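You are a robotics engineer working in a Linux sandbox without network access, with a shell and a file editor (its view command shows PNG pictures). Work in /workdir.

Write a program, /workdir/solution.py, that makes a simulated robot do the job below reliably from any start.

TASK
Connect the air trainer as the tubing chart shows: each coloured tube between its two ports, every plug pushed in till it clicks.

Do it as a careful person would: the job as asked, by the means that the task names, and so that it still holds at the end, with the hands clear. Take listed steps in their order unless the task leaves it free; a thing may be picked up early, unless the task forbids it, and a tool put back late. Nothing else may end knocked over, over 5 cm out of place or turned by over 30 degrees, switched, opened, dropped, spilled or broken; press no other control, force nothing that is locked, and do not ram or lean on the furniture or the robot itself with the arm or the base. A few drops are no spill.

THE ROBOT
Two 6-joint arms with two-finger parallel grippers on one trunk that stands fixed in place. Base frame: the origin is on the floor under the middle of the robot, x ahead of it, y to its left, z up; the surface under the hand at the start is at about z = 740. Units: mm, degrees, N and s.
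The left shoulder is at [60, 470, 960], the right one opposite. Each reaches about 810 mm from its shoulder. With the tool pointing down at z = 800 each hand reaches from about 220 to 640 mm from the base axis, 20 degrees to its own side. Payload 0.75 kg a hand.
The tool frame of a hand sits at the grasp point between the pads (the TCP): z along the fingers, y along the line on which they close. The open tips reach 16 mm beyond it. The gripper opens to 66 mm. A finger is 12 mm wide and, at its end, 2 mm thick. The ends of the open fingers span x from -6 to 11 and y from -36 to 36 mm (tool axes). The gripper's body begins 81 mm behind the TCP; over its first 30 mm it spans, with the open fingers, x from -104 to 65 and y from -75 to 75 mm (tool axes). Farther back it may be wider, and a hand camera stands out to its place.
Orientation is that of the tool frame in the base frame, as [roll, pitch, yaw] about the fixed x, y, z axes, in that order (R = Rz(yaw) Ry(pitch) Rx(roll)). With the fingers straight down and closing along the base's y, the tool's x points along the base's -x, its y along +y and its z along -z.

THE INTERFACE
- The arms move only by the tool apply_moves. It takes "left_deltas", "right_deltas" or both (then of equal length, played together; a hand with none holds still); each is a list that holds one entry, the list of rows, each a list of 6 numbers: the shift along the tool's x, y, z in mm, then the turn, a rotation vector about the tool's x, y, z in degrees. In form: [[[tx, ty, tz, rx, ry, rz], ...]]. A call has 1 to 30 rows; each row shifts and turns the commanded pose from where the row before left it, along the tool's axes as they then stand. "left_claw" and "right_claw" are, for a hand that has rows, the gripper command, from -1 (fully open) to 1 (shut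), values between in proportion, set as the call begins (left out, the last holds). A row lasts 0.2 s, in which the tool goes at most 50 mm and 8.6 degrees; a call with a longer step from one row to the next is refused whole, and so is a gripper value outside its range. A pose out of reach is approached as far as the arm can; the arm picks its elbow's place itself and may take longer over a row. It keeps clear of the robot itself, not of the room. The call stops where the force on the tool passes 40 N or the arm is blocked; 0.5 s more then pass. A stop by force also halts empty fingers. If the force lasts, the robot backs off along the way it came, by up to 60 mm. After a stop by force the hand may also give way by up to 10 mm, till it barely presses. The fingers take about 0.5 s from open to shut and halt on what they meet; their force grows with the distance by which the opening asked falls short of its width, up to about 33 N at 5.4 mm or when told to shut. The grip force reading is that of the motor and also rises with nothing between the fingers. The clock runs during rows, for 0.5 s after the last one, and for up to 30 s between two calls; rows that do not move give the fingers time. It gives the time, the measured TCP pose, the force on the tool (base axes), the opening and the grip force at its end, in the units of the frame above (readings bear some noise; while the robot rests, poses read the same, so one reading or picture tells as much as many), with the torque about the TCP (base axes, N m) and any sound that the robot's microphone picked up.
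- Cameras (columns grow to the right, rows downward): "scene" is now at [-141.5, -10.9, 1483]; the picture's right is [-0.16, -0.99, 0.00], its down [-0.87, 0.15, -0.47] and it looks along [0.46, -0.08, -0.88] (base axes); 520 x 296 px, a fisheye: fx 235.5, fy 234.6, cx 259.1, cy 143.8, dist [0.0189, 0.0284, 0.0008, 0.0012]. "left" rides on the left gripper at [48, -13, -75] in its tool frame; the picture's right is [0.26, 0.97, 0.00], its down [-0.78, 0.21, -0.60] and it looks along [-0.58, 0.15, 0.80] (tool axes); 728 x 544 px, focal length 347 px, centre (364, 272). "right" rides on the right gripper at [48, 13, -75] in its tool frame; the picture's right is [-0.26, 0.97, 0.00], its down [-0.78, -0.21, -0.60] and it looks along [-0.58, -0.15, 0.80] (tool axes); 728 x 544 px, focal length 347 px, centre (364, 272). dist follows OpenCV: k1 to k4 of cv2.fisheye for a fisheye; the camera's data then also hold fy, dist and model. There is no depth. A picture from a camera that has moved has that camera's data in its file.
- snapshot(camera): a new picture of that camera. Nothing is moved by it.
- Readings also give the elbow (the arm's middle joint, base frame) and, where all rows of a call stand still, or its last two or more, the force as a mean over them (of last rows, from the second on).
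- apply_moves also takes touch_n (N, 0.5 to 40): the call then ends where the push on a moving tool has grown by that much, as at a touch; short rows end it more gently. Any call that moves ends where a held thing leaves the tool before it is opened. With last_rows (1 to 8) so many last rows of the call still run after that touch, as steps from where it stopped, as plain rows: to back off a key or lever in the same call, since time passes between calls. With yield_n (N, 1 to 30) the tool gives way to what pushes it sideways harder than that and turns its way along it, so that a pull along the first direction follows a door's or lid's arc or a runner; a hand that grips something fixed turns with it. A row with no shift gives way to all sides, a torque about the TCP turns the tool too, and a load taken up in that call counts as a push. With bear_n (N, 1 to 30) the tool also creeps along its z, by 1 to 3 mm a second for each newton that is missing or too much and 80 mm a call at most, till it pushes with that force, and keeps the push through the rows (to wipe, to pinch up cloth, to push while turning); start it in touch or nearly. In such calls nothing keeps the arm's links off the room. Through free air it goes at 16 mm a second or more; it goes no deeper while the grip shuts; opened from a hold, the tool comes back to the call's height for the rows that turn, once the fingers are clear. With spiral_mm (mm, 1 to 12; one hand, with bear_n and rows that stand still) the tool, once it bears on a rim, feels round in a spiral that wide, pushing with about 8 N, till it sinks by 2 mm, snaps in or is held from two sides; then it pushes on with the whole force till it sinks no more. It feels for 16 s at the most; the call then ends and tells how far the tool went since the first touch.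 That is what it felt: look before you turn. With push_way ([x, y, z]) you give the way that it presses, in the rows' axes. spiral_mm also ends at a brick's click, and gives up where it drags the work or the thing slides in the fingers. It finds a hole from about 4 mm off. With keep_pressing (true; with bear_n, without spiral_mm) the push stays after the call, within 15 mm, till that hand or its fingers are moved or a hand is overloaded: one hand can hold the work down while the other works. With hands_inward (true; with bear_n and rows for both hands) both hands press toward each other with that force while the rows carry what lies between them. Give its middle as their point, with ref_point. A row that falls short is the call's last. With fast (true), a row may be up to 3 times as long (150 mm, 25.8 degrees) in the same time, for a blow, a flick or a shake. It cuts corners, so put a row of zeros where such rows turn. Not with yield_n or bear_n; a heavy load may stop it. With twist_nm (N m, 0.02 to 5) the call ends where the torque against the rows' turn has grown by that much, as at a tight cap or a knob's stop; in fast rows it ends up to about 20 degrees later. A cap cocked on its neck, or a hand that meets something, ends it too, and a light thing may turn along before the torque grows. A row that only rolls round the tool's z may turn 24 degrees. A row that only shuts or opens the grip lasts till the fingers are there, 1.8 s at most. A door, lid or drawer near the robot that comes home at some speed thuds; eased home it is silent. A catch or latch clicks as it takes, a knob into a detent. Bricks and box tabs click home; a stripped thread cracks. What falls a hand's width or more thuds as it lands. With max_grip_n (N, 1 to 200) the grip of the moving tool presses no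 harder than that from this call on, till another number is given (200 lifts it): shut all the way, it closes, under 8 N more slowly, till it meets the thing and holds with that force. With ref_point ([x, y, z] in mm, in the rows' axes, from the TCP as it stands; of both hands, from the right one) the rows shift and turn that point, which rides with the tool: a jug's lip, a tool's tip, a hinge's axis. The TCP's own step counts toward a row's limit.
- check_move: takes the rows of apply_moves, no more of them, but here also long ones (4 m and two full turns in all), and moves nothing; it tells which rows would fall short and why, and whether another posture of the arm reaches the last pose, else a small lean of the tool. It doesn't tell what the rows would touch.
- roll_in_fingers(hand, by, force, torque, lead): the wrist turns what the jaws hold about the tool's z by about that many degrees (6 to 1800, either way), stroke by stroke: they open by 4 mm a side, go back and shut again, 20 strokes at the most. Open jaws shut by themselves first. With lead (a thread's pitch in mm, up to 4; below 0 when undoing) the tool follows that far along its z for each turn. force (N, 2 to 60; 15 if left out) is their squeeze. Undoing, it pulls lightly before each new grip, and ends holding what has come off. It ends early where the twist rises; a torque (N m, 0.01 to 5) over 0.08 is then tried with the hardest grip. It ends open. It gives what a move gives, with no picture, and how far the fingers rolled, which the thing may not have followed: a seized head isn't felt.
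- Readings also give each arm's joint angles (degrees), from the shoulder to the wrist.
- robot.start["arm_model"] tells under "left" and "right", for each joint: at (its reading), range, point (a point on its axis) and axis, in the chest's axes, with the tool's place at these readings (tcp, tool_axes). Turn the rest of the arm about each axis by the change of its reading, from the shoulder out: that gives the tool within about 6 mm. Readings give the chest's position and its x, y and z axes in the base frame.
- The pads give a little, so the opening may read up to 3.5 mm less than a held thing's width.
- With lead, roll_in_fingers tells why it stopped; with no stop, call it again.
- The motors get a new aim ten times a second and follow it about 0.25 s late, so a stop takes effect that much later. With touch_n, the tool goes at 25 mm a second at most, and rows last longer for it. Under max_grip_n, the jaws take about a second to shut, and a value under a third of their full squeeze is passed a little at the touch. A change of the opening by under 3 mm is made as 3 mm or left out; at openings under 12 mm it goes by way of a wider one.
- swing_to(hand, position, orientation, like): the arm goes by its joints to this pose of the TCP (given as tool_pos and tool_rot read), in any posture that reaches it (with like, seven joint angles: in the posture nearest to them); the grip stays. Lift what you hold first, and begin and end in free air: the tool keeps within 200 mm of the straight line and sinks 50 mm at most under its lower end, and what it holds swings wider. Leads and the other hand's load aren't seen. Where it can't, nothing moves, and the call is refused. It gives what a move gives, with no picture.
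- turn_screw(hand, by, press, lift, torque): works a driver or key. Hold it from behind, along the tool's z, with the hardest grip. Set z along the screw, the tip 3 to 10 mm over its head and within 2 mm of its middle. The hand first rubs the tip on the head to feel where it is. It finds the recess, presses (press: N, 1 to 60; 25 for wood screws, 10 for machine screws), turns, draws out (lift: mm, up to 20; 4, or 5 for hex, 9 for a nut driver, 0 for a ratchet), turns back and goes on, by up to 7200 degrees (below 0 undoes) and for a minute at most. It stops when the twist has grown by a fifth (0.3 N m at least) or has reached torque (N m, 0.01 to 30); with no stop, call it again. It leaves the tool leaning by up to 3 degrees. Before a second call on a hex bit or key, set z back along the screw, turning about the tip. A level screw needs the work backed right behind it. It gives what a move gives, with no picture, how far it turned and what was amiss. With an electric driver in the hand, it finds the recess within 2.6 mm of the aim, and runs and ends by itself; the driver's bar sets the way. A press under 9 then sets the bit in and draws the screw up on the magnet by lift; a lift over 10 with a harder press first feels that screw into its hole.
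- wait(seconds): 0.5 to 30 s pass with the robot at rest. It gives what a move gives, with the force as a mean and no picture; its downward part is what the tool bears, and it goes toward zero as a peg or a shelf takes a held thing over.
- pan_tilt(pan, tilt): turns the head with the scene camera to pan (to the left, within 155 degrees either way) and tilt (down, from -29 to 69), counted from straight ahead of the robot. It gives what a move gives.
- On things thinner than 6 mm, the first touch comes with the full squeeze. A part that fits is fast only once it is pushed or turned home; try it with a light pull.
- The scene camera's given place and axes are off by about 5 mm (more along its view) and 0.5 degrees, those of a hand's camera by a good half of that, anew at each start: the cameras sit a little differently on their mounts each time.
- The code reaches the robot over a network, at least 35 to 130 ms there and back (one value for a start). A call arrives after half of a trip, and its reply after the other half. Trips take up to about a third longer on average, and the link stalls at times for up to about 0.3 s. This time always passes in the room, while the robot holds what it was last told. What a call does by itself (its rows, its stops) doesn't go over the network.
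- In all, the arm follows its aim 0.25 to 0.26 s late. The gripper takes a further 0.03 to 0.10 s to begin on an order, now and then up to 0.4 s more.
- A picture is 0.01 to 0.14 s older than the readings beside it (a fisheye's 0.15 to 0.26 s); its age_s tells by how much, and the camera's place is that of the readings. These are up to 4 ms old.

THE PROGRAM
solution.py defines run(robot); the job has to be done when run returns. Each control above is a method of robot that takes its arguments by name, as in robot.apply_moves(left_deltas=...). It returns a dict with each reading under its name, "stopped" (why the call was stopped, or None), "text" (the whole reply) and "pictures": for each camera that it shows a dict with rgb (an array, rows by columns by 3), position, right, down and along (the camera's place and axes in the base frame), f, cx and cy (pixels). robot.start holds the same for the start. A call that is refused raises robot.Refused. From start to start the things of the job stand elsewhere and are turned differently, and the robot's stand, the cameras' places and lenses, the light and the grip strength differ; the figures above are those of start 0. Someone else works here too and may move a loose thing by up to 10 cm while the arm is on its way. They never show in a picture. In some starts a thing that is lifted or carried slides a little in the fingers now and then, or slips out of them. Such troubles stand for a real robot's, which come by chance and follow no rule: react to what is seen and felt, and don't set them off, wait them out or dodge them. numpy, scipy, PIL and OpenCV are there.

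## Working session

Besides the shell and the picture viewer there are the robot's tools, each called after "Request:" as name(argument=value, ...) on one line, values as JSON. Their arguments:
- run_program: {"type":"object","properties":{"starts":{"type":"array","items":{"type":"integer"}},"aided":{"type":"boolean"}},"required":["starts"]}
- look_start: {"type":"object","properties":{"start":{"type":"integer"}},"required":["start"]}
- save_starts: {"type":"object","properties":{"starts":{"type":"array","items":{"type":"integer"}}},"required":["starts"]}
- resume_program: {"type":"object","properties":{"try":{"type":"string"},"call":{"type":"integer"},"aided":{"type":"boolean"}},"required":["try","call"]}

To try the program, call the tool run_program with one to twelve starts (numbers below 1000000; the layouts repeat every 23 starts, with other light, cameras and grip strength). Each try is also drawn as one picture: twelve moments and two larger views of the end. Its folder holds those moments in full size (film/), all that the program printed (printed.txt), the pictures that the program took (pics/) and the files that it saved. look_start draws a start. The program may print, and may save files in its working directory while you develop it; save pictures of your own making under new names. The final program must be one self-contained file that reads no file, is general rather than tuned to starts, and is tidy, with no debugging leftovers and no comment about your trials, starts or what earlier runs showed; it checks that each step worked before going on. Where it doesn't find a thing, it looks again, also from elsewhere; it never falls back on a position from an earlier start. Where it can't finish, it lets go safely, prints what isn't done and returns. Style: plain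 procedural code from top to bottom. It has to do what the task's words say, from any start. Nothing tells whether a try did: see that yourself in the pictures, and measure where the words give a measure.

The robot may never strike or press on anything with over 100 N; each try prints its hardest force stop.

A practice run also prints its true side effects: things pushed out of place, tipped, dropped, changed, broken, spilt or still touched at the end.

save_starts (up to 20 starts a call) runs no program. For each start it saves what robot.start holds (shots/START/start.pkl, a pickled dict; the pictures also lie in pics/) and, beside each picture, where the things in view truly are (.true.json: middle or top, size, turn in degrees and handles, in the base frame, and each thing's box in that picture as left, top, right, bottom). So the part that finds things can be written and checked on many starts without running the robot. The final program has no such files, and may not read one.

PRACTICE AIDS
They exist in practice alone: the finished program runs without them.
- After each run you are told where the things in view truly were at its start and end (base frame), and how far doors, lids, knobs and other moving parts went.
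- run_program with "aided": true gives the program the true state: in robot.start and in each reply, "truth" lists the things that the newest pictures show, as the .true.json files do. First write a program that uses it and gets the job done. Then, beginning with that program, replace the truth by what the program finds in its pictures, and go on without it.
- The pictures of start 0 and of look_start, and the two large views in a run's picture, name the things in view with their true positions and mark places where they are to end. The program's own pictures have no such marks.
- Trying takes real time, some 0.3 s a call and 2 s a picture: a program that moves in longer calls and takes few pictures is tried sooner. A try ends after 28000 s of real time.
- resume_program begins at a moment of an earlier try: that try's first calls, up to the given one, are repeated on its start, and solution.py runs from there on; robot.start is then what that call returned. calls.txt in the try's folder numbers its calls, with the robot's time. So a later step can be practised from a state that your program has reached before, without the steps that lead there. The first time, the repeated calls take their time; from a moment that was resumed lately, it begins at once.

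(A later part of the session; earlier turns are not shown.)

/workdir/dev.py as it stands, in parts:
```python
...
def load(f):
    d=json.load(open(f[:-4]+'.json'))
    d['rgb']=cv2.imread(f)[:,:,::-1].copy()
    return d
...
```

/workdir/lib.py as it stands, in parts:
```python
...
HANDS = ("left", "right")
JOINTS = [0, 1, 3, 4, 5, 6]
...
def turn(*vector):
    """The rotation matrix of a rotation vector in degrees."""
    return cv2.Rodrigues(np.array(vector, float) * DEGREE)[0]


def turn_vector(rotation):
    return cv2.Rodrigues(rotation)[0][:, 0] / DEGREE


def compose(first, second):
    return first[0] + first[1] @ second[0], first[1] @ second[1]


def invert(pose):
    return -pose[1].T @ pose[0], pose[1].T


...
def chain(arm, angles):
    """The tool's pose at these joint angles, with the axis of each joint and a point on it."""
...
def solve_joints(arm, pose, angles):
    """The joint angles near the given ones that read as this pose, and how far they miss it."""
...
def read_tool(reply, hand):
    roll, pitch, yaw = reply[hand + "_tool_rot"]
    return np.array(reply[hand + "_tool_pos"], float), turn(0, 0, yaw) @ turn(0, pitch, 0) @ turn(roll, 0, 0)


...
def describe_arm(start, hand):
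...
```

View /workdir/runs/019_start0/film.png

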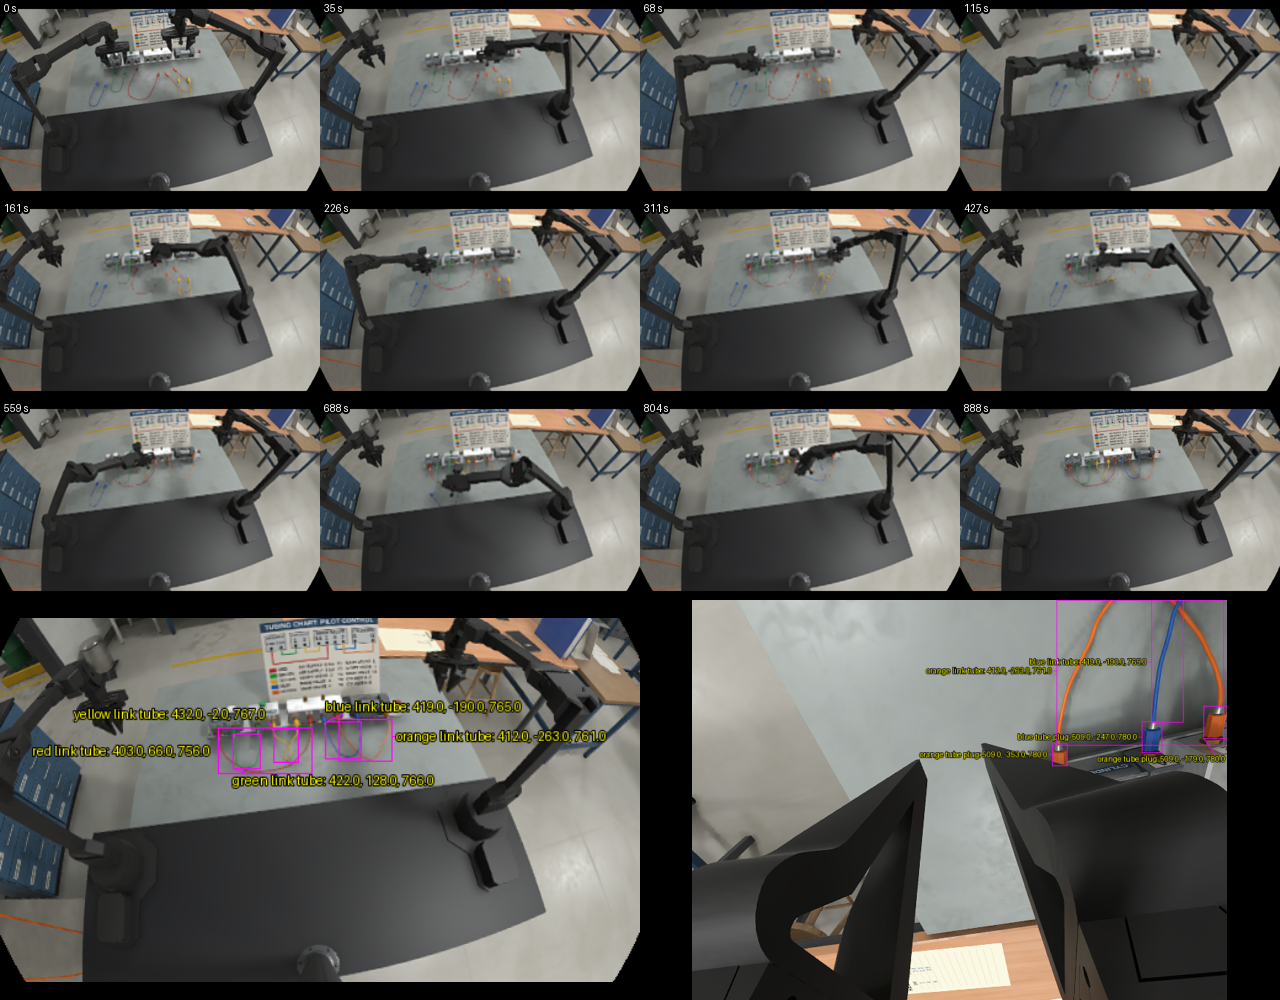

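```bash
cd /workdir; grep -v "^   \(near\|push\|line\|ring\|carry\)" runs/019_start0/printed.txt | grep -v checkpoint | cut -c1-200
```

```text
trainer [517.9  60.2 779.7] -0.18133751216745905
green call 41 [(array([457., 122., 744.]), -13), (array([472., 190., 743.]), -13)] (array([472., 190., 743.]), 1, 'left', 21)
   pick left [470.5 188.7 747. ] -13 change [-1.6 -0.9  4.4  0.   0.   0.1] match 0.99
   shut 13.9 miss [-2.2 -0.2  0.2  0.1  0.4 -0.2]
   grip [0.7 0.  0.5 0.2 0.7 0.3]
  [call 85 apply_moves] None {'heard': 'snap'}
green call 91 [(array([471., 107., 746.]), -5)] (array([471., 107., 746.]), 2, 'left', 21)
   pick left [470.  106.4 747.6] -5 change [-0.7 -0.4  1.8  0.   0.  -0.3] match 0.97
   shut 14.1 miss [-0.4  0.1  0.8  0.2 -0.   0.1]
   grip [ 0.6  0.1 -0.4  3.1  0.4 -0.3]
  [call 132 apply_moves] None {'heard': 'snap'}
red call 143 [(array([475.,  40., 745.]), -27), (array([409., -96., 747.]), -26)] (array([409., -96., 747.]), 5, 'right', 21)
   pick right [407.7 -95.1 747.5] -26 change [-1.1  0.7  0.9  0.   0.   0.1] match 1.00
   shut 13.9 miss [ 0.9  1.   0.6  0.1 -0.3  0.1]
   grip [-0.3 -0.1  1.  -1.2  1.5  0.6]
  [call 176 apply_moves] None {'heard': 'snap'}
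red call 183 [(array([475.,  39., 746.]), -26)] (array([475.,  39., 746.]), 0, 'left', 21)
   pick left [473.9  39.6 747.6] -26 change [-1.2  0.3  1.8  0.   0.   0.2] match 0.99
   shut 13.9 miss [ 0.8  0.8  0.9  0.3 -0.   0. ]
   grip [ 0.1  0.2 -0.9  0.7 -0.2 -1.3]
  [call 245 apply_moves] None {'heard': 'snap'}
orange call 252 [(array([ 402., -153.,  751.]), 28), (array([ 433., -214.,  748.]), 28)] (array([ 402., -153.,  751.]), 7, 'right', 13)
   pick right [ 400.6 -153.3  748.9] 27 change [-1.   0.2 -2.3  0.   0.  -0.5] match 1.00
   shut 13.9 miss [-1.  -0.7 -0.6 -0.1  0.2 -0.2]
   grip [ 3.3 -0.2  0.7  0.6 -1.2 -1.2]
  [call 281 apply_moves] None {'heard': 'snap'}
orange call 287 [(array([ 485., -220.,  748.]), 19)] (array([ 485., -220.,  748.]), 9, 'right', 13)
   pick right [ 484.3 -219.8  748.4] 19 change [-1.2  0.1  0.7  0.   0.  -0.2] match 1.00
   shut 13.9 miss [ 0.3 -0.2 -1.  -0.1 -0.1  0.2]
   grip [ 1.  -0.1  0.7  0.5 -1.  -1.1]
  [call 345 apply_moves] None {'heard': 'snap'}
yellow call 351 [(array([ 397., -250.,  748.]), -36), (array([ 378., -288.,  746.]), -24)] (array([ 378., -288.,  746.]), 4, 'right', 21)
   pick right [ 377.5 -287.   747.4] -23 change [-0.9  1.1  1.1  0.   0.   0.8] match 0.87
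   shut 13.9 miss [ 1.3  1.   2.5  0.1 -0.2  0.2]
   grip [ 0.  -0.  -0.2 -1.4  0.8 -0.2]
yellow call 424 [(array([ 356., -115.,  749.]), -95), (array([420., -46., 749.]), 1)] (array([420., -46., 749.]), 3, 'right', 28)
   pick right [419.1 -45.3 749. ] 0 change [-0.6  0.3 -0.2  0.   0.  -0.7] match 0.99
   shut 13.9 miss [ 0.  -0.1  0.2  0.1 -0.  -0.2]
   grip [ 2.  -0.2  0.2 -0.1  2.8  0.9]
yellow call 488 [(array([374., -31., 749.]), -85), (array([421.,  39., 746.]), 4)] (array([421.,  39., 746.]), 3, 'left', 21)
   pick left [420.7  38.4 747.7] 3 change [-0.6 -0.7  1.5  0.   0.  -0.8] match 1.00
   shut 13.9 miss [0.2 2.1 0.6 0.3 0.4 0.2]
   grip [-0.6  0.2 -0.1 -0.2  1.8  1.2]
  [call 515 apply_moves] None {'heard': 'snap'}
yellow call 522 [(array([377., -32., 748.]), -88)] (array([377., -32., 748.]), 4, 'left', 28)
   pick left [376.4 -30.4 749.1] -88 change [-1.   1.1  1.4  0.   0.   0.1] match 0.88
   shut 0.0 miss [ 2.4 -1.5  8.1 -0.6 -0.3  0.1]
yellow call 537 [(array([372., -32., 747.]), -124)] (array([372., -32., 747.]), 4, 'left', 28)
   pick left [370.6 -31.9 746.9] -124 change [-1.1  0.3  0.2  0.   0.  -0.1] match 0.98
   shut 14.0 miss [-0.8  1.8 -0.5  0.5  0.4 -0. ]
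   grip [ 1.5  0.2  0.4  0.3 -0.5 -1.3]
yellow call 604 [(array([417., -46., 745.]), -64)] (array([417., -46., 745.]), 4, 'right', 13)
   pick right [414.8 -44.4 748.4] -63 change [-1.9  1.3  3.3  0.   0.   0.6] match 1.00
   shut 14.0 miss [ 1.4 -0.9  2.  -0.1 -0.2 -0.1]
   grip [ 0.4  0.  -1.7 -0.8 -0.9  0.5]
  [call 637 apply_moves] None {'heard': 'snap'}
blue call 644 [(array([379., 250., 747.]), -24), (array([406., 313., 746.]), -24)] (array([379., 250., 747.]), 8, 'left', 5)
   pick left [379.1 250.  746.6] -23 change [-0.2 -0.1 -0.7  0.   0.   0.2] match 1.00
   shut 13.9 miss [ 0.8 -0.1  0.3 -0.1 -0.  -0.1]
   grip [-0.3  0.3 -0.2  0.2  0.7  0. ]
   relay to (array([303.5,  35. , 747.3]), np.float64(0.0))
blue call 665 [(array([307.,  36., 747.]), -20), (array([306., 208., 743.]), 38)] (array([307.,  36., 747.]), 8, 'right', 21)
   pick right [306.9  35.9 747.8] -20 change [-0.4 -0.2  0.6  0.   0.   0.2] match 0.99
   shut 13.9 miss [ 0.9  1.5  0.5  0.2 -0.4  0.5]
   grip [ 0.5  0.1  1.1 -0.6  0.8  0.4]
blue call 732 [(array([305., -78., 743.]), 81), (array([ 421., -249.,  747.]), 0)] (array([ 421., -249.,  747.]), 8, 'right', 13)
   pick right [ 420.5 -247.3  747.7] -1 change [-0.8  1.7  0.5  0.   0.  -1.3] match 1.00
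   shut 13.9 miss [-0.2 -0.5 -0.5 -0.3  0.3 -0.4]
   grip [ 0.8  0.1  0.9 -0.1  3.2 -0.1]
  [call 778 apply_moves] None {'heard': 'snap'}
blue call 784 [(array([310., -80., 750.]), 101)] (array([310., -80., 750.]), 6, 'right', 21)
   pick right [310.4 -80.1 748.8] 101 change [ 0.3  0.2 -0.9  0.   0.   0.4] match 1.00
   shut 14.0 miss [ 0.2 -1.5  0.3 -0.3  0.1 -0.3]
   grip [ 2.7  0.1  0.1 -3.4 -0.8  0.1]
blue call 849 [(array([ 423., -134.,  747.]), 42)] (array([ 423., -134.,  747.]), 6, 'right', 13)
   pick right [ 423.6 -133.6  747.7] 42 change [ 0.3 -0.   0.9  0.   0.  -0.2] match 1.00
   shut 13.9 miss [-1.2 -0.2 -0.  -0.1  0.4  0. ]
   grip [ 1.3  0.2  1.1  0.2  0.9 -0.2]
  [call 878 apply_moves] None {'heard': 'snap'}
FILLED [0, 1, 2, 3, 4, 5, 6, 7, 8, 9]
```

```bash
cd /workdir; python3 - <<'E'
import re
L=open('runs/019_start0/printed.txt').read().split('\n')
out=[];cur=''
for l in L:
    t=l.split()
    if not t: continue
    nums=re.findall(r'-?\d+\.?\d*',l)
    if t[0]=='ring': cur='r(%s %s)'%(nums[1],nums[2])
    elif t[0]=='near':
        if float(nums[0])>=-2: cur+=' |%s %s %s'%tuple(nums[1:4])
    elif t[0]=='push':
        if cur and not cur.startswith('   P'): out.append(cur); cur='   P'
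        cur+=' %s%s:%s'%(nums[0][:-2], '' if float(nums[1])==float(nums[2])==0 else '(%s,%s)'%(nums[1],nums[2]),nums[3])+('*' if 'snap' in l else '')
    elif t[0]=='line':
        if cur: out.append(cur); cur=''
        if 'False' in l: out.append('noring')
    elif t[1]=='call':
        if cur: out.append(cur); cur=''
        out.append(l[:16]+l[l.rfind('),')+2:])
print('\n'.join(out[:75]))
E
```

```text
green call 41 [( 1, 'left', 21)
noring
 |-2.2 -1.3 -0. |0.8 -0.3 0.5 |1.8 -0.5 -0.1 |1.9 -0.5 -0.3 |2. -0.3 -0.2 |1.8 -0.2 0. |1.9 -0.2 0.
noring
 |-1.5 -0.3 1. |0.5 -1.1 0.4 |2.4 -0.1 0.1
   P 4:2.6 8:3.3 10:4.1 10:4.3 10(1.5,0.):4.5 10(-1.5,0.):9.3 14(-1.5,0.):9.3 18(-1.5,0.):9.7 22:14.5*
green call 91 [( 2, 'left', 21)
noring
 |-2.3 -0.6 0.4 |-0.3 0. 0. |1.6 -0.6 -0. |1.7 -0.6 -0.1 |1.8 -0.2 -1.1 |1.2 -0.2 -0.3 |1.7 -0.3 -0.7
r(0.1 0.1) |-2.3 -0. -0.2 |1.2 0.1 -0.2 |2.5 -0.2 -0.5
   P 4:3. 8:5.6 10:7.6 14:9.4 18:10.7 22:14.6*
red call 143 [(a 5, 'right', 21)
noring
 |-2.3 1.2 -0.1 |0.6 0.3 -0.6 |0.7 0.4 -0.7 |0.7 0.4 -0.7 |2. 0.3 0. |2.7 0.3 -0.2
   P 4:2.8 8:3.8 10:4.9 10:7.4 14:8. 18:8.6 22(1.5,0.):10.7 22(1.5,0.):12.2 22(1.5,0.):14.8*
red call 183 [(a 0, 'left', 21)
r(-0.2 0.1) |-2.6 0. -0.2 |0. 0.3 0.2 |1. -0.4 -0.1 |1.3 -0.4 -0.1 |1.4 -0.3 -0.1 |1.4 -0.4 -0.4 |1.4 -0.4 -0.5
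r(-0.2 -0.) |-2.5 0.5 -0. |0.2 0.8 -0.8 |1.3 0.1 -0.2 |1.5 0. -0.3 |1.5 0.1 -0.2 |1.5 -0.1 -0.2 |1.6 -0.1 -0.1
r(-0.1 0.2) |-2.8 -1.4 -0.2 |0.3 0.8 -0.5 |1.7 0.1 0.1 |1.9 -0.1 -0. |2.7 -0.4 0.1
   P 4:3.3 8:4.3 10:4.7 10(1.5,0.):4.9 10(-1.5,0.):9.5 14(-1.5,0.):10.4 18(-1.5,0.):14.2*
orange call 252  7, 'right', 13)
r(0.1 -0.) |-2.5 0.8 -0. |0.4 0.8 -0.4 |1.8 0.3 0.1 |2.9 0.4 -0.5
   P 4:3.8 8:6.7 12:7.8 16:8.1 20:8.5 22(1.5,0.):11.1 22(1.5,0.):15.4*
orange call 287  9, 'right', 13)
r(-0. 0.1) |-3.3 0.7 -1.3 |0.1 0.6 -1.2 |1.7 0.2 -0.2 |1.8 -0. -0.2 |1.8 -0.1 -0.2 |1.8 -0. -0.2 |1.9 -0.1 -0.2
noring
 |-2.6 0.6 -1.2 |-0.3 0.9 -1.3 |0.9 0.4 -0.9 |1.7 -0.2 0.2 |1.6 -0.2 0.3 |1.6 -0.1 0.3 |2.1 -0.2 0.1
r(-0. -0.1) |-3.2 1.4 -1. |-1.2 0.6 -1.5 |1.5 0.1 0.3 |2.5 -0.1 -0.4
   P 4:2.8 8:4.7 10:6.1 14:6.5 18:6.8 22(1.5,0.):14.8*
yellow call 351  4, 'right', 21)
r(0.2 -0.2) |-1.5 0.3 -0.4 |-0.4 1.4 -0.8 |-0.3 1.3 -1. |-0.3 1.3 -1. |-0.3 1.2 -1. |-0.4 0.7 -1.6 |-0.4 0.6 -1.5
noring
 |-2. 0.2 0. |0.3 1.2 0.6 |0.9 0.6 0.3 |0.9 0.5 0.2 |1.1 0.6 0.1 |1.1 0.6 0. |1.1 0.4 0.1
r(0. 0.1) |-1.7 0.6 -0.5 |1.1 -0.1 0. |1.5 0.1 0. |1.7 0.2 -0.1 |1.6 0.1 -0. |1.7 0.1 -0. |1.7 0.1 -0.
yellow call 424  3, 'right', 28)
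noring
 |-1.8 -0.6 -1.3 |-0.4 0.7 -0. |-0.3 0.8 -0.1 |-0.2 1. -0.7 |-0.3 0.9 -0.7 |-0.4 0.8 -0.6 |-0.3 0.9 -0.6
noring
noring
 |-2.3 -0.6 -0.5 |-0.1 0.8 -0.6 |-0.1 0.9 -0.7 |-0.1 0.9 -0.6 |-0.1 0.8 -0.6 |-0.1 0.8 -0.6 |-0.2 0.8 -0.7
noring
noring
 |-1.9 -0.7 0.3 |0.2 0.4 0.4 |0.4 0.5 0.3 |0.7 0.5 0.3 |0.7 0.9 -0.6 |0.6 0.7 -0.7 |0.6 0.7 -0.7
yellow call 488  3, 'left', 21)
r(0.3 0.2) |-2.4 -0.4 -0.3 |-0.4 -1.5 -0.2 |1.6 -0.3 0.2 |2. -0.3 0. |2.3 -0.3 0.
   P 4:2.9 8:4.3 10:7.7 14:9.4 18:14.5*
yellow call 522  4, 'left', 28)
yellow call 537  4, 'left', 28)
noring
 |-2.2 0.1 1.2 |-0. -0.4 0.5 |0. -0.6 0.5 |0.1 -0.8 0.4 |0.1 -0.8 0.4 |0.3 -1.2 -0.1 |0.2 -1.1 -0.
noring
noring
 |-1.2 -0.5 0.8 |-0.4 -1.2 -0.1 |-0.4 -1.2 -0.3 |-0.7 -1.1 -0.6 |-0.5 -1. -0.5 |-0.6 -1.1 -0.6 |-0.6 -1. -0.5
noring
noring
 |-2.1 0.2 0.1 |-0.6 -1.1 -0.3 |-0.7 -1.5 -0.6 |-0.7 -1.4 -0.6 |-0.6 -1.2 -0.4 |-0.2 -0.6 -0.7 |-0.4 -0.4 -0.7
yellow call 604  4, 'right', 13)
r(-0.1 0.) |-3. -0.4 -1.5 |-0.5 -0.1 -2.2 |1. 0.1 0.7 |1.4 0.2 0.4 |3. 0. 0.2
   P 4:3.3 8:5.2 10:7.3 14:8. 18:9.1 22:9.5 22(1.5,0.):11.2 22(1.5,0.):12.6 22(1.5,0.):15.3*
blue call 644 [( 8, 'left', 5)
blue call 665 [( 8, 'right', 21)
noring
 |-2.9 0.1 -0.5 |-0. 0.1 -0.9 |1.3 0.5 -0.3 |1.7 0.3 -0. |1.8 0.3 -0.1 |1.7 0.2 0. |1.7 0.2 0.
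r(0.1 -0.1) |-2. 0.9 -1. |0.3 1.2 0.2 |0.6 0.9 -0.1 |1.2 0.1 -0.1 |1.3 0. -0.4 |1.2 0. -0.3 |1.2 0. -0.4
r(0.1 -0.3) |-3.3 0.6 -1.7 |-0.5 -0.7 -1.6 |1.5 0.4 0.3 |1.7 0.5 0.2 |1.8 0.4 0.2 |1.8 0.4 0.2 |1.8 0.4 0.2
blue call 732 [( 8, 'right', 13)
r(0.1 0.3) |-3.1 -0.1 -1.2 |-0.8 -0.5 -0.9 |0.5 0.2 -1.8 |1.9 -0.1 -0.1 |1.9 -0.1 -0.1 |1.9 -0. -0.1 |1.9 -0. -0.2
r(0. -0.) |-2.6 0.3 0. |-0.1 0.7 -1.1 |1.5 0.2 -0.3 |1.6 0.2 -0.4 |2.1 -0.1 -0. |2.7 0.1 -0.1
   P 4:3.2 8:3.7 10:4.6 10:5. 10(1.5,0.):7.6 14(1.5,0.):9.4 18(1.5,0.):11. 22(1.5,0.):15.1*
blue call 784 [( 6, 'right', 21)
r(-0.1 -0.1) |-2.2 -1. 0.1 |-0.4 -0.8 -0.4 |0.6 0.1 -0.5 |0.6 0.2 -0.5 |0.6 0.1 -0.5 |1. 0.5 -0.1 |1.2 0.6 -0.1
r(0.1 -0.) |-1.2 0.3 0.3 |-0.2 0.2 -0.6 |0. 0.4 -0.5 |-0. 0.5 -0.7 |-0. 0.4 -0.6 |0.9 0.1 0. |1.1 0.1 0.1
r(0.1 0.2) |-1.9 -0.5 0.2 |0.3 -0.3 -0.3 |0.6 0.1 -0.4 |0.7 0. -0.5 |0.7 0.1 -0.4 |0.8 0.2 -0.4 |0.9 0.3 -0.3
blue call 849 [( 6, 'right', 13)
r(0.1 0.1) |-3.4 -0.5 -0.9 |-0.5 -0.4 -1.3 |1. 0.6 0.2 |2. 0.1 -0.2 |2.6 -0.1 -0.2
```

```bash
cd /workdir; cat > tmp/lag.py <<'E'
import sys; sys.path.insert(0,'/workdir')
from lib import *; from harness import *
import re
def lagdata(run):
    s=int(re.search(r'start(\d+)',run).group(1))
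    L=pickle.load(open(run+'/log.pkl','rb'))
    st=pickle.load(open('shots/%d/start.pkl'%s,'rb'))
    D=[]
    for h in HANDS:
        arm=describe_arm(st,h); aim=read_tool(st,h); q=arm['angles']; a=q.copy()
        for n,name,kw,r in L:
            if name=='apply_moves' and h+'_deltas' in kw:
                rows=kw[h+'_deltas'][0]; a0=a
                for row in rows:
                    ap=a; aim=compose(aim,(np.array(row[:3]),turn(*row[3:]))); a=solve_joints(arm,aim,a)[0]
                q1=solve_joints(arm,read_tool(r,h),np.array(r[h+'_joint angles'])[JOINTS])[0]
                D.append(dict(h=h,n=n,q0=q,q=q1,a0=a0,a=a,last=a-ap,rows=len(rows),F=np.array(r[h+'_force']),z=r[h+'_tool_pos'][2],x=r[h+'_tool_pos'][0],op=r[h+'_grip_width']))
                q=q1
                if r['stopped']: aim=read_tool(r,h); a=q
    return D
if __name__=='__main__':
    np.set_printoptions(precision=2)
    D=lagdata(sys.argv[1])
    for h in HANDS:
        E=[d for d in D if d['h']==h and d['z']>765 and (d['x']<480 or d['z']>810) and np.abs(d['a']-d['q']).max()<2]
        print(h,len(E))
        for k in range(6):
            line='j%d'%k
            for lo,hi in ((-99,-4),(-4,-1.5),(-1.5,-0.5),(-0.5,-0.1),(0.1,0.5),(0.5,1.5),(1.5,4),(4,99)):
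                v=[d['a'][k]-d['q'][k] for d in E if lo<d['last'][k]<hi and (d['q'][k]-d['q0'][k])*lo>0 and abs(d['q'][k]-d['q0'][k])>0.08]
                line+=' | %5.2f~%.2f %3d'%(np.mean(v),np.std(v),len(v)) if v else ' |'+' '*15
            print(line)
E
python3 tmp/lag.py runs/019_start0
```

```text
left 135
j0 | -0.03~0.18   5 |  0.03~0.23   9 | -0.22~0.21  32 | -0.22~0.18   7 |  0.52~0.12   4 |  0.38~0.16  19 |  0.33~0.15   5 |  0.11~0.21   4
j1 | -0.45~0.00   1 | -0.99~0.38  18 | -1.26~0.29  33 | -1.33~0.54   7 |  0.52~0.15   2 |  0.40~0.22  43 |  0.41~0.31  24 |  0.45~0.00   1
j2 | -0.43~0.37   6 | -0.19~0.44  27 | -0.18~0.47  22 | -0.04~0.26   5 |  0.80~0.22   7 |  0.90~0.40  18 |  0.83~0.33  16 |  0.33~0.13   4
j3 | -0.68~0.00   1 | -0.60~0.30  11 | -0.58~0.53  24 | -0.45~0.41  16 | -0.28~0.48  13 | -0.36~0.42  44 | -0.29~0.34   7 |  0.04~0.27   5
j4 | -0.57~0.36   3 | -0.66~0.31  15 | -0.61~0.25  31 | -0.69~0.31  14 | -0.52~0.33   6 | -0.31~0.29  39 | -0.17~0.36  16 |  0.15~0.36   5
j5 | -0.27~0.20  11 |  0.07~0.34  25 | -0.10~0.39  27 | -0.08~0.60   9 |  0.36~0.26   7 |  0.28~0.35  18 |  0.74~0.56  12 |  0.70~0.33  15
right 200
j0 |  0.11~0.15   4 | -0.07~0.34  16 | -0.19~0.15  49 | -0.26~0.16  24 |  0.40~0.14  11 |  0.49~0.10  26 |  0.40~0.33   6 |  0.21~0.20   7
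j1 | -0.83~0.00   1 | -1.05~0.33  24 | -1.26~0.37  54 | -1.48~0.03   2 |  0.32~0.31  11 |  0.31~0.25  66 |  0.38~0.24  31 |  0.53~0.00   1
j2 | -0.70~0.44   8 | -0.47~0.48  45 | -0.50~0.45  42 | -0.40~0.53   6 |  0.44~0.56  10 |  0.47~0.45  27 |  0.41~0.52  28 |  0.49~0.22   4
j3 | -0.45~0.00   1 | -0.82~0.44  19 | -0.77~0.49  38 | -0.61~0.48  21 | -0.38~0.44  19 | -0.36~0.43  49 | -0.25~0.35  15 |  0.34~0.29   5
j4 | -0.31~0.25   4 | -0.35~0.24  22 | -0.24~0.35  51 | -0.19~0.34  24 |  0.04~0.31   7 | -0.03~0.33  59 |  0.01~0.35  18 |  0.19~0.29   8
j5 | -0.34~0.28  15 |  0.01~0.45  36 |  0.01~0.43  37 | -0.14~0.38  16 |  0.63~0.28   9 |  0.56~0.41  34 |  0.82~0.51  20 |  0.63~0.32  18
```

```bash
cd /workdir; cat > tmp/lag2.py <<'E'
import sys; sys.path.insert(0,'/workdir'); sys.path.insert(0,'/workdir/tmp')
from lag import *
np.set_printoptions(precision=2)
D=lagdata(sys.argv[1])
st=pickle.load(open('shots/0/start.pkl','rb'))
for h in HANDS:
    arm=describe_arm(st,h)
    E=[d for d in D if d['h']==h and d['z']>765 and (d['x']<480 or d['z']>810) and np.abs(d['a']-d['q']).max()<2.5]
    print(h)
    for i in range(0,len(E),16):
        G=E[i:i+16]
        res=np.array([d['a']-d['q']-np.where(d['last']>0,LEAD_UP,LEAD_DOWN) for d in G])
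        cart=np.array([(lambda c:np.r_[c[0],turn_vector(c[1])])(compose(invert(chain(arm,d['q'])[0]),chain(arm,d['q']+r)[0])) for d,r in zip(G,res)])
        print(G[0]['n'], np.median(res,0), res.std(0), np.median(cart,0))
E
python3 tmp/lag2.py runs/019_start0
```

```text
left
2 [-0.1   0.19  0.01 -0.47 -0.25  0.25] [0.36 0.29 0.27 0.38 0.31 0.32] [-0.45  0.63  0.91  0.03 -0.17  0.09]
50 [-0.03 -0.01  0.18 -0.47 -0.3   0.3 ] [0.26 0.21 0.24 0.24 0.23 0.29] [-0.39  0.5   0.37  0.07 -0.31  0.25]
95 [ 0.02  0.01  0.29 -0.41 -0.45  0.18] [0.19 0.33 0.45 0.25 0.31 0.3 ] [ 0.4   0.38 -0.74  0.12 -0.28  0.2 ]
182 [ 0.07  0.07  0.14 -0.76 -0.4   0.33] [0.3  0.45 0.49 0.48 0.38 0.47] [-0.06  0.44  1.66 -0.16 -0.3   0.4 ]
226 [ 0.14 -0.08  0.28 -0.46 -0.41  0.26] [0.28 0.31 0.3  0.48 0.27 0.41] [ 0.46  0.26  0.22  0.1  -0.28  0.35]
518 [ 0.32 -0.06  0.78  0.17 -0.6  -0.34] [0.36 0.8  0.55 0.48 0.34 0.39] [ 1.49 -3.16  2.36  0.27 -0.02  0.21]
547 [ 0.25 -0.62  0.72 -0.45 -0.67  0.59] [0.14 0.35 0.3  0.41 0.2  0.44] [ 1.19 -2.65 -3.06  0.54 -0.28  0.2 ]
584 [ 0.29 -0.03  0.46 -0.45 -0.57  0.28] [0.24 0.41 0.4  0.42 0.27 0.33] [ 1.67 -1.75  0.53  0.06 -0.21  0.31]
656 [ 0.62 -0.18  0.35 -0.07 -0.45 -0.05] [0.34 0.19 0.22 0.43 0.2  0.31] [ 1.83 -1.65  0.35  0.11 -0.1   0.33]
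right
1 [ 0.07  0.06 -0.04 -0.26 -0.11  0.04] [0.29 0.24 0.39 0.42 0.27 0.36] [-0.38 -0.73 -0.35 -0.01 -0.17 -0.1 ]
151 [ 0.11 -0.19  0.24 -0.26 -0.4   0.18] [0.23 0.35 0.29 0.3  0.27 0.25] [ 0.25  0.73 -1.47 -0.08 -0.27 -0.15]
264 [ 0.   -0.24  0.29 -0.94 -0.35  0.6 ] [0.23 0.26 0.18 0.54 0.21 0.34] [-0.26 -1.88 -0.42  0.35 -0.45 -0.32]
328 [ 0.14 -0.12  0.28 -0.76 -0.17  0.39] [0.34 0.19 0.17 0.52 0.25 0.41] [-0.05 -0.73 -0.4   0.15 -0.35 -0.36]
367 [ 0.11 -0.69  0.68 -0.23 -0.43  0.04] [0.2  0.4  0.27 0.19 0.26 0.28] [-0.04  1.02 -4.03 -0.55 -0.42 -0.22]
419 [ 0.22 -0.48  0.49 -0.35 -0.34  0.31] [0.2  0.3  0.52 0.29 0.28 0.33] [ 1.25  2.66 -2.43 -0.45 -0.17 -0.24]
465 [ 0.2  -0.42  0.27 -0.34 -0.19  0.29] [0.34 0.39 0.39 0.43 0.37 0.42] [-1.31  3.02 -3.06 -0.41 -0.25 -0.14]
607 [ 0.15 -0.51 -0.06 -0.13 -0.24 -0.05] [0.33 0.43 0.67 0.28 0.38 0.31] [-0.66  2.32 -3.58 -0.5  -0.05 -0.32]
678 [ 0.04  0.03 -0.44 -0.91  0.16  0.15] [0.12 0.18 0.15 0.53 0.21 0.58] [-2.92  1.22 -0.53  0.09 -0.47 -0.38]
725 [ 0.09  0.02 -0.5  -0.81  0.19  0.46] [0.28 0.19 0.31 0.47 0.29 0.48] [-2.71  1.73 -0.59  0.2  -0.43 -0.34]
761 [ 0.14  0.11 -0.43 -0.49  0.06  0.45] [0.28 0.23 0.32 0.3  0.22 0.28] [-1.35  1.96 -0.41 -0.01 -0.27 -0.23]
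811 [ 0.18 -0.09 -0.33 -0.58  0.03  0.36] [0.26 0.31 0.4  0.3  0.33 0.44] [-1.86  3.03 -2.28 -0.17 -0.44 -0.22]
852 [ 0.29 -0.04 -0.36 -0.69 -0.07  0.37] [0.35 0.29 0.33 0.26 0.16 0.36] [-1.32  2.21 -1.06  0.07 -0.53 -0.4 ]
```

```bash
cd /workdir && ls && cat build.sh && wc -l src/*.py && cat src/a_head.py src/b_geom.py src/c_move.py
```

```text
__pycache__
ba1.py
ba2.py
ba3.py
base0.py
build.sh
dev.py
fing.py
fr1.py
harness.py
kin1.py
lib.py
mont.py
pics
runs
shots
solution.py
src
start0
summ.sh
tmp
#!/bin/bash
cd /workdir; cat src/[a-z]_*.py > lib.py
   51 src/a_head.py
  177 src/b_geom.py
  104 src/c_move.py
  389 src/d_see.py
   90 src/e_survey.py
  137 src/f_plan.py
  237 src/g_act.py
 1185 total
"""Connect the air trainer as its tubing chart shows.

Each arm's errors are measured from the rings of the ports, the plugs are found by their colour and
outline, and each plug is carried to its port, lined up by sight and pushed in till it clicks.
Units are mm, degrees and N. A pose is a pair (position, rotation matrix) in the base frame.
"""
import itertools

import cv2
import numpy as np
from scipy import ndimage

HANDS = ("left", "right")
JOINTS = [0, 1, 3, 4, 5, 6]

# The trainer: its ports in a row from left to right, and how far left of its button each lies.
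PORTS = ("AIR SUPPLY 6 bar", "AIR SUPPLY 3 bar", "START VALVE 1", "START VALVE 2", "MAIN VALVE 14",
         "MAIN VALVE 1", "MAIN VALVE 4", "MAIN VALVE 2", "CYLINDER A", "CYLINDER B")
PORT_Y = np.array([159.0, 104.9, 24.8, -26.2, -104.2, -150.2, -196.1, -242.1, -310.0, -415.7])
PORT_HEIGHT = 40.0
RING_RADIUS = 3.75
TABLE_Z = 740.0
CHART = {"red": (0, 5), "green": (1, 2), "yellow": (3, 4), "blue": (6, 8), "orange": (7, 9)}

# A plug: its x runs from the middle of the eight-sided body towards the nipple.
PLUG_RADIUS = 7.5
BODY_END = 13.0
NIPPLE_END = 27.5
FERRULE_END = -21.5
TUBE_LENGTH = {"red": 430.0, "green": 270.0, "yellow": 270.0, "blue": 270.0, "orange": 270.0}
HUES = {"red": (-14, 2, 11), "orange": (12, 22, 35), "yellow": (36, 46, 62),
        "green": (115, 138, 160), "blue": (205, 218, 235)}

# What may be wrong: the trainer's place and turn, then for each arm the zeros of its joints and the
# shifts and turns of its base and its camera. SLACK is what is left over in a single picture.
TRAINER_DOUBT = [150.0, 250.0, 2.0, 2.0]
ARM_DOUBT = [1.5, 1.2, 1.8, 3.5, 2.5, 2.0, 3.0, 3.0, 3.0, 0.4, 0.4, 0.4, 0.6, 0.6, 0.8, 0.25, 0.25, 0.25]
DOUBT = np.array(TRAINER_DOUBT + 2 * ARM_DOUBT)
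SLACK = np.array([0.35, 0.35, 0.45, 0.08, 0.08, 0.08])
ERRORS_OF = {"left": slice(4, 22), "right": slice(22, 40)}

# How far each joint's aim must lead it before it slides up or down.
LEAD_UP = np.array([0.36, 0.35, 0.45, 0.2, 0.2, 0.3])
LEAD_DOWN = np.array([-0.36, -0.75, -0.5, -0.2, -0.2, -0.3])

# The joints' stiffness in N mm for a degree, and the most by which an aim may lead the first joint.
STIFFNESS = np.array([1260.0, 3500.0, 3500.0, 800.0, 1050.0, 190.0])
LONGEST_LEAD = 6.0

DEGREE = np.pi / 180
UP = np.array([0.0, 0.0, 1.0])


# ---------------------------------------------------------------- geometry

def turn(*vector):
    """The rotation matrix of a rotation vector in degrees."""
    return cv2.Rodrigues(np.array(vector, float) * DEGREE)[0]


def turn_vector(rotation):
    return cv2.Rodrigues(rotation)[0][:, 0] / DEGREE


def compose(first, second):
    return first[0] + first[1] @ second[0], first[1] @ second[1]


def invert(pose):
    return -pose[1].T @ pose[0], pose[1].T


def nudge(pose, step):
    """The pose after a shift and a turn about its own origin, both in outer axes."""
    return pose[0] + step[:3], turn(*step[3:]) @ pose[1]


def difference(pose, other):
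    """The step that nudges the other pose onto this one."""
    return np.r_[pose[0] - other[0], turn_vector(pose[1] @ other[1].T)]


def shifted(pose, x=0.0, y=0.0, z=0.0):
    return pose[0] + np.array([x, y, z]), pose[1]


def place(pose, points):
    return np.asarray(points, float) @ pose[1].T + pose[0]


def square_up(matrix):
    left, _, right = np.linalg.svd(matrix)
    return left @ right


def tool_turn(heading, tilt, roll=0.0):
    """Fingers down, tilted so that they point towards the heading, then rolled about the heading."""
    return turn(0, 0, heading) @ turn(roll, 0, 0) @ turn(0, -tilt, 0) @ np.diag([-1.0, 1.0, -1.0])


def heading_of(pose):
    return np.arctan2(pose[1][1, 0], pose[1][0, 0]) / DEGREE


def wrap(angle):
    return (angle + 180) % 360 - 180


# ---------------------------------------------------------------- the arms' geometry

def chain(arm, angles):
    """The tool's pose at these joint angles, with the axis of each joint and a point on it."""
    rotation, shift = np.eye(3), arm["chest"]
    axes, points = np.empty((6, 3)), np.empty((6, 3))
    for k in range(6):
        axis, point = arm["axes"][k], arm["points"][k]
        axes[k], points[k] = rotation @ axis, rotation @ point + shift
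        rotation = rotation @ cv2.Rodrigues(axis * ((angles[k] - arm["zero"][k]) * DEGREE))[0]
        shift = points[k] - rotation @ point
    return compose((shift, rotation), arm["tool"]), axes, points


def twists(axes, points, position):
    """How a frame at this position shifts and turns for one degree about each of the axes."""
    return np.vstack([np.cross(axes, position - points).T * DEGREE, axes.T])


def solve_joints(arm, pose, angles):
    """The joint angles near the given ones that read as this pose, and how far they miss it."""
    weight = np.array([1.0, 1.0, 1.0, 3.0, 3.0, 3.0])
    for _ in range(25):
        tool, axes, points = chain(arm, angles)
        miss = difference(pose, tool) * weight
        if np.abs(miss).max() < 0.02:
            break
        slope = twists(axes, points, tool[0]) * weight[:, None]
        step = np.linalg.solve(slope.T @ slope + 1e-3 * np.eye(6), slope.T @ miss)
        angles = angles + step * min(1.0, 20 / np.abs(step).max())
    return angles, np.abs(miss).max()


def base_error(arm, errors):
    """The transform from where the arm's base is said to be to where it is."""
    shoulder, rotation = arm["chest"] + arm["points"][1], turn(*errors[9:12])
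    return shoulder + errors[6:9] - rotation @ shoulder, rotation


def true_tool(job, hand, angles):
    arm, errors = job[hand], job["errors"][ERRORS_OF[hand]]
    return compose(base_error(arm, errors), chain(arm, angles + errors[:6])[0])


def posture(arm, pose):
    """The joint angles for a pose, with the elbow up and the wrist bent down. None if out of reach."""
    upper, fore, hand = np.linalg.norm(arm["points"][[2, 4]] - arm["points"][[1, 2]], axis=1).tolist() + [200.0]
    x, y, z = pose[0] - hand * pose[1][:, 2] - arm["chest"] - arm["points"][1]
    far = np.sqrt(x * x + y * y + z * z)
    if not 150 < far < upper + fore - 3:
        return None
    swing, slope = np.arctan2(y, x) / DEGREE, np.arccos(z / far) / DEGREE
    shoulder = slope - np.arccos((upper ** 2 + far ** 2 - fore ** 2) / (2 * upper * far)) / DEGREE - 11.24
    forearm = slope + np.arccos((fore ** 2 + far ** 2 - upper ** 2) / (2 * fore * far)) / DEGREE
    wrist = (turn(0, 0, swing) @ turn(0, forearm, 0)).T @ pose[1]
    roll, bend, spin = np.array([np.arctan2(wrist[1, 2], wrist[0, 2]), np.arccos(min(wrist[2, 2], 1.0)),
                                 np.arctan2(wrist[2, 1], -wrist[2, 0])]) / DEGREE
    way = np.sign(arm["axes"][0][2])
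    return np.array([way * swing, shoulder, forearm - shoulder, way * roll, bend, way * spin])


def strain(job, hand, pose):
    """How awkward a true pose is for an arm: 0 when easy, infinite near its limits or a straight wrist."""
    arm, errors = job[hand], job["errors"][ERRORS_OF[hand]]
    angles = posture(arm, compose(invert(base_error(arm, errors)), pose))
    if angles is None:
        return np.inf
    _, shoulder, elbow, roll, bend, spin = angles - errors[:6]
    excess = np.array([(shoulder - 54) / 13, (55 - elbow) / 25, (elbow - 135) / 20, (abs(roll) - 60) / 60,
                       (28 - bend) / 18, (bend - 105) / 15, (abs(spin) - 140) / 28])
    return np.inf if excess.max() > 1 else 6 * np.sum(np.maximum(excess, 0) ** 2)


def joints_for(job, hand, pose):
    """The joint readings at which the tool truly has this pose."""
    arm, errors = job[hand], job["errors"][ERRORS_OF[hand]]
    seen = compose(invert(base_error(arm, errors)), pose)
    angles = posture(arm, seen)
    if angles is None:
        raise RuntimeError(f"the {hand} arm can't reach {np.round(pose[0])}")
    return solve_joints(arm, seen, angles)[0] - errors[:6]


def true_camera(job, errors, view):
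    """A view's camera pose under these errors, and how it changes with each of them."""
    arm, own = job[view["hand"]], errors[ERRORS_OF[view["hand"]]]
    tool, axes, points = chain(arm, view["angles"] + own[:6])
    tool = compose(base_error(arm, own), tool)
    camera = compose(tool, nudge(arm["mount"], own[12:]))
    shift = np.eye(6, 3)
    slope = np.zeros((6, len(errors)))
    slope[:, ERRORS_OF[view["hand"]]] = np.hstack([
        twists(axes, points, camera[0]), shift, twists(np.eye(3), points[1], camera[0]),
        shift @ tool[1], np.roll(shift, 3, axis=0) @ tool[1]])
    return camera, slope


def read_tool(reply, hand):
    roll, pitch, yaw = reply[hand + "_tool_rot"]
    return np.array(reply[hand + "_tool_pos"], float), turn(0, 0, yaw) @ turn(0, pitch, 0) @ turn(roll, 0, 0)


def read_camera(picture):
    axes = np.array([picture["right"], picture["down"], picture["along"]], float).T
    return np.array(picture["position"], float), square_up(axes)


def describe_arm(start, hand):
    model = start["arm_model"][hand]
    axes = np.array(model["axis"], float)[JOINTS]
    tool = read_tool(start, hand)
    mount = compose(invert(tool), read_camera(start["pictures"][hand]))
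    zero = np.array(model["at"], float)[JOINTS]
    arm = {"chest": np.array(start["chest position"], float), "zero": zero,
           "axes": axes / np.linalg.norm(axes, axis=1, keepdims=True), "points": np.array(model["point"], float)[JOINTS],
           "tool": (np.array(model["tcp"], float), square_up(np.array(model["tool_axes"], float).T)),
           "read_mount": mount, "mount": mount, "drift": np.zeros(6), "opening": start[hand + "_grip_width"],
           "parked": False}
    arm["aim"] = arm["angles"] = solve_joints(arm, tool, zero)[0]
    return arm


# ---------------------------------------------------------------- moving

def take_readings(job, reply):
    for hand in HANDS:
        arm = job[hand]
        rough = np.array(reply[hand + "_joint angles"], float)[JOINTS]
        arm["angles"] = solve_joints(arm, read_tool(reply, hand), rough)[0]
        arm["opening"] = reply[hand + "_grip_width"]
        arm["force"] = np.array(reply[hand + "_force"], float)


def tool_pose(job, hand):
    return true_tool(job, hand, job[hand]["angles"])


def rows_between(arm, start, end, stride):
    """The rows that take the joints' aims evenly from start to end, each about a stride long at most."""
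    count = int(np.abs(end - start).max() / 9) + 1
    while True:
        poses = [chain(arm, angles)[0] for angles in np.linspace(start, end, count + 1)]
        steps = [compose(invert(pose), following) for pose, following in zip(poses, poses[1:])]
        rows = np.array([np.r_[shift, turn_vector(rotation)] for shift, rotation in steps])
        excess = (np.linalg.norm(rows.reshape(-1, 2, 3), axis=2) / [stride, 8.0]).max()
        if excess <= 1:
            return rows.tolist()
        count = int(count * excess) + 1


def send_aims(job, hand, aims, stride=40.0, opening=None):
    """Command the joints through these aims. Returns the last reply."""
    arm = job[hand]
    rows = []
    for aim in aims:
        rows += rows_between(arm, arm["aim"], aim, stride)
        arm["aim"] = aim
    claw = {} if opening is None else {hand + "_claw": float(np.clip(1 - opening / 33, -1, 1))}
    for first in range(0, len(rows), 30):
        reply = job["robot"].apply_moves(**{hand + "_deltas": [rows[first:first + 30]]}, **claw)
        take_readings(job, reply)
        if reply["stopped"]:
            arm["aim"], arm["drift"] = arm["angles"], np.zeros(6)
            break
    return reply


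def move(job, hand, *poses, stride=40.0, opening=None, free=True):
    """Take the tool through these true poses, with each joint's aim leading it by its friction.

    What short moves through free air miss by is learnt for the next ones. Tells if it got through."""
    arm = job[hand]
    before = angles = arm["angles"]
    lead, aims = arm["aim"] - before, []
    for pose in poses:
        last, angles = angles, joints_for(job, hand, pose)
        sliding = np.clip(np.abs(angles - last) / 0.12, 0, 1)
        resting = np.clip(lead - arm["drift"], 0.8 * LEAD_DOWN, 0.8 * LEAD_UP)
        lead = sliding * np.where(angles > last, LEAD_UP, LEAD_DOWN) + (1 - sliding) * resting + arm["drift"]
        aims.append(angles + lead)
    if send_aims(job, hand, aims, stride, opening)["stopped"]:
        return False
    if free:
        gain = np.where(np.abs(angles - before) < 3, 0.4, 0.0) * sliding
        arm["drift"] = np.clip(0.9 * arm["drift"] + gain * (angles - arm["angles"]), -0.6, 0.6)
    return True


def set_fingers(job, hand, opening):
    send_aims(job, hand, [job[hand]["aim"]], opening=opening)


def side_of(hand):
    return 1 if hand == "left" else -1


def rise(job, hand, height):
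    """Go straight up to this height over the table, leaning towards the shoulder if the arm is too short."""
    position, rotation = tool_pose(job, hand)
    pose = np.r_[position[:2], table_height(job) + height], rotation
    inward = np.r_[(job[hand]["chest"] + job[hand]["points"][1] - position)[:2], 0.0]
    if pose[0][2] > position[2] + 10:
        for lean in (0.0, 0.02, 0.05, 0.1):
            if posture(job[hand], shifted(pose, *(lean + 0.02) * inward * [1, 1, 0] - 0.04 * inward)) is not None:
                move(job, hand, shifted(pose, *lean * inward), stride=25.0)
                return


def park(job, hand):
    """Take a hand up and out of the other one's way."""
    if not job[hand]["parked"]:
        rise(job, hand, 130.0)
        move(job, hand, (np.array([400.0, 450.0 * side_of(hand), 1000.0]), tool_turn(0, -5)))
        job[hand]["parked"] = True


def travel(job, hand, *poses, opening=None):
    """Take an empty hand to these poses over everything that is on the table."""
    park(job, HANDS[hand == "left"])
    job[hand]["parked"] = False
    if np.linalg.norm(difference(poses[0], tool_pose(job, hand))[[0, 1, 5]]) > 25:
        rise(job, hand, 110.0)
    if not move(job, hand, *poses, opening=opening):
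        raise RuntimeError(f"the {hand} hand was stopped on its way")
```

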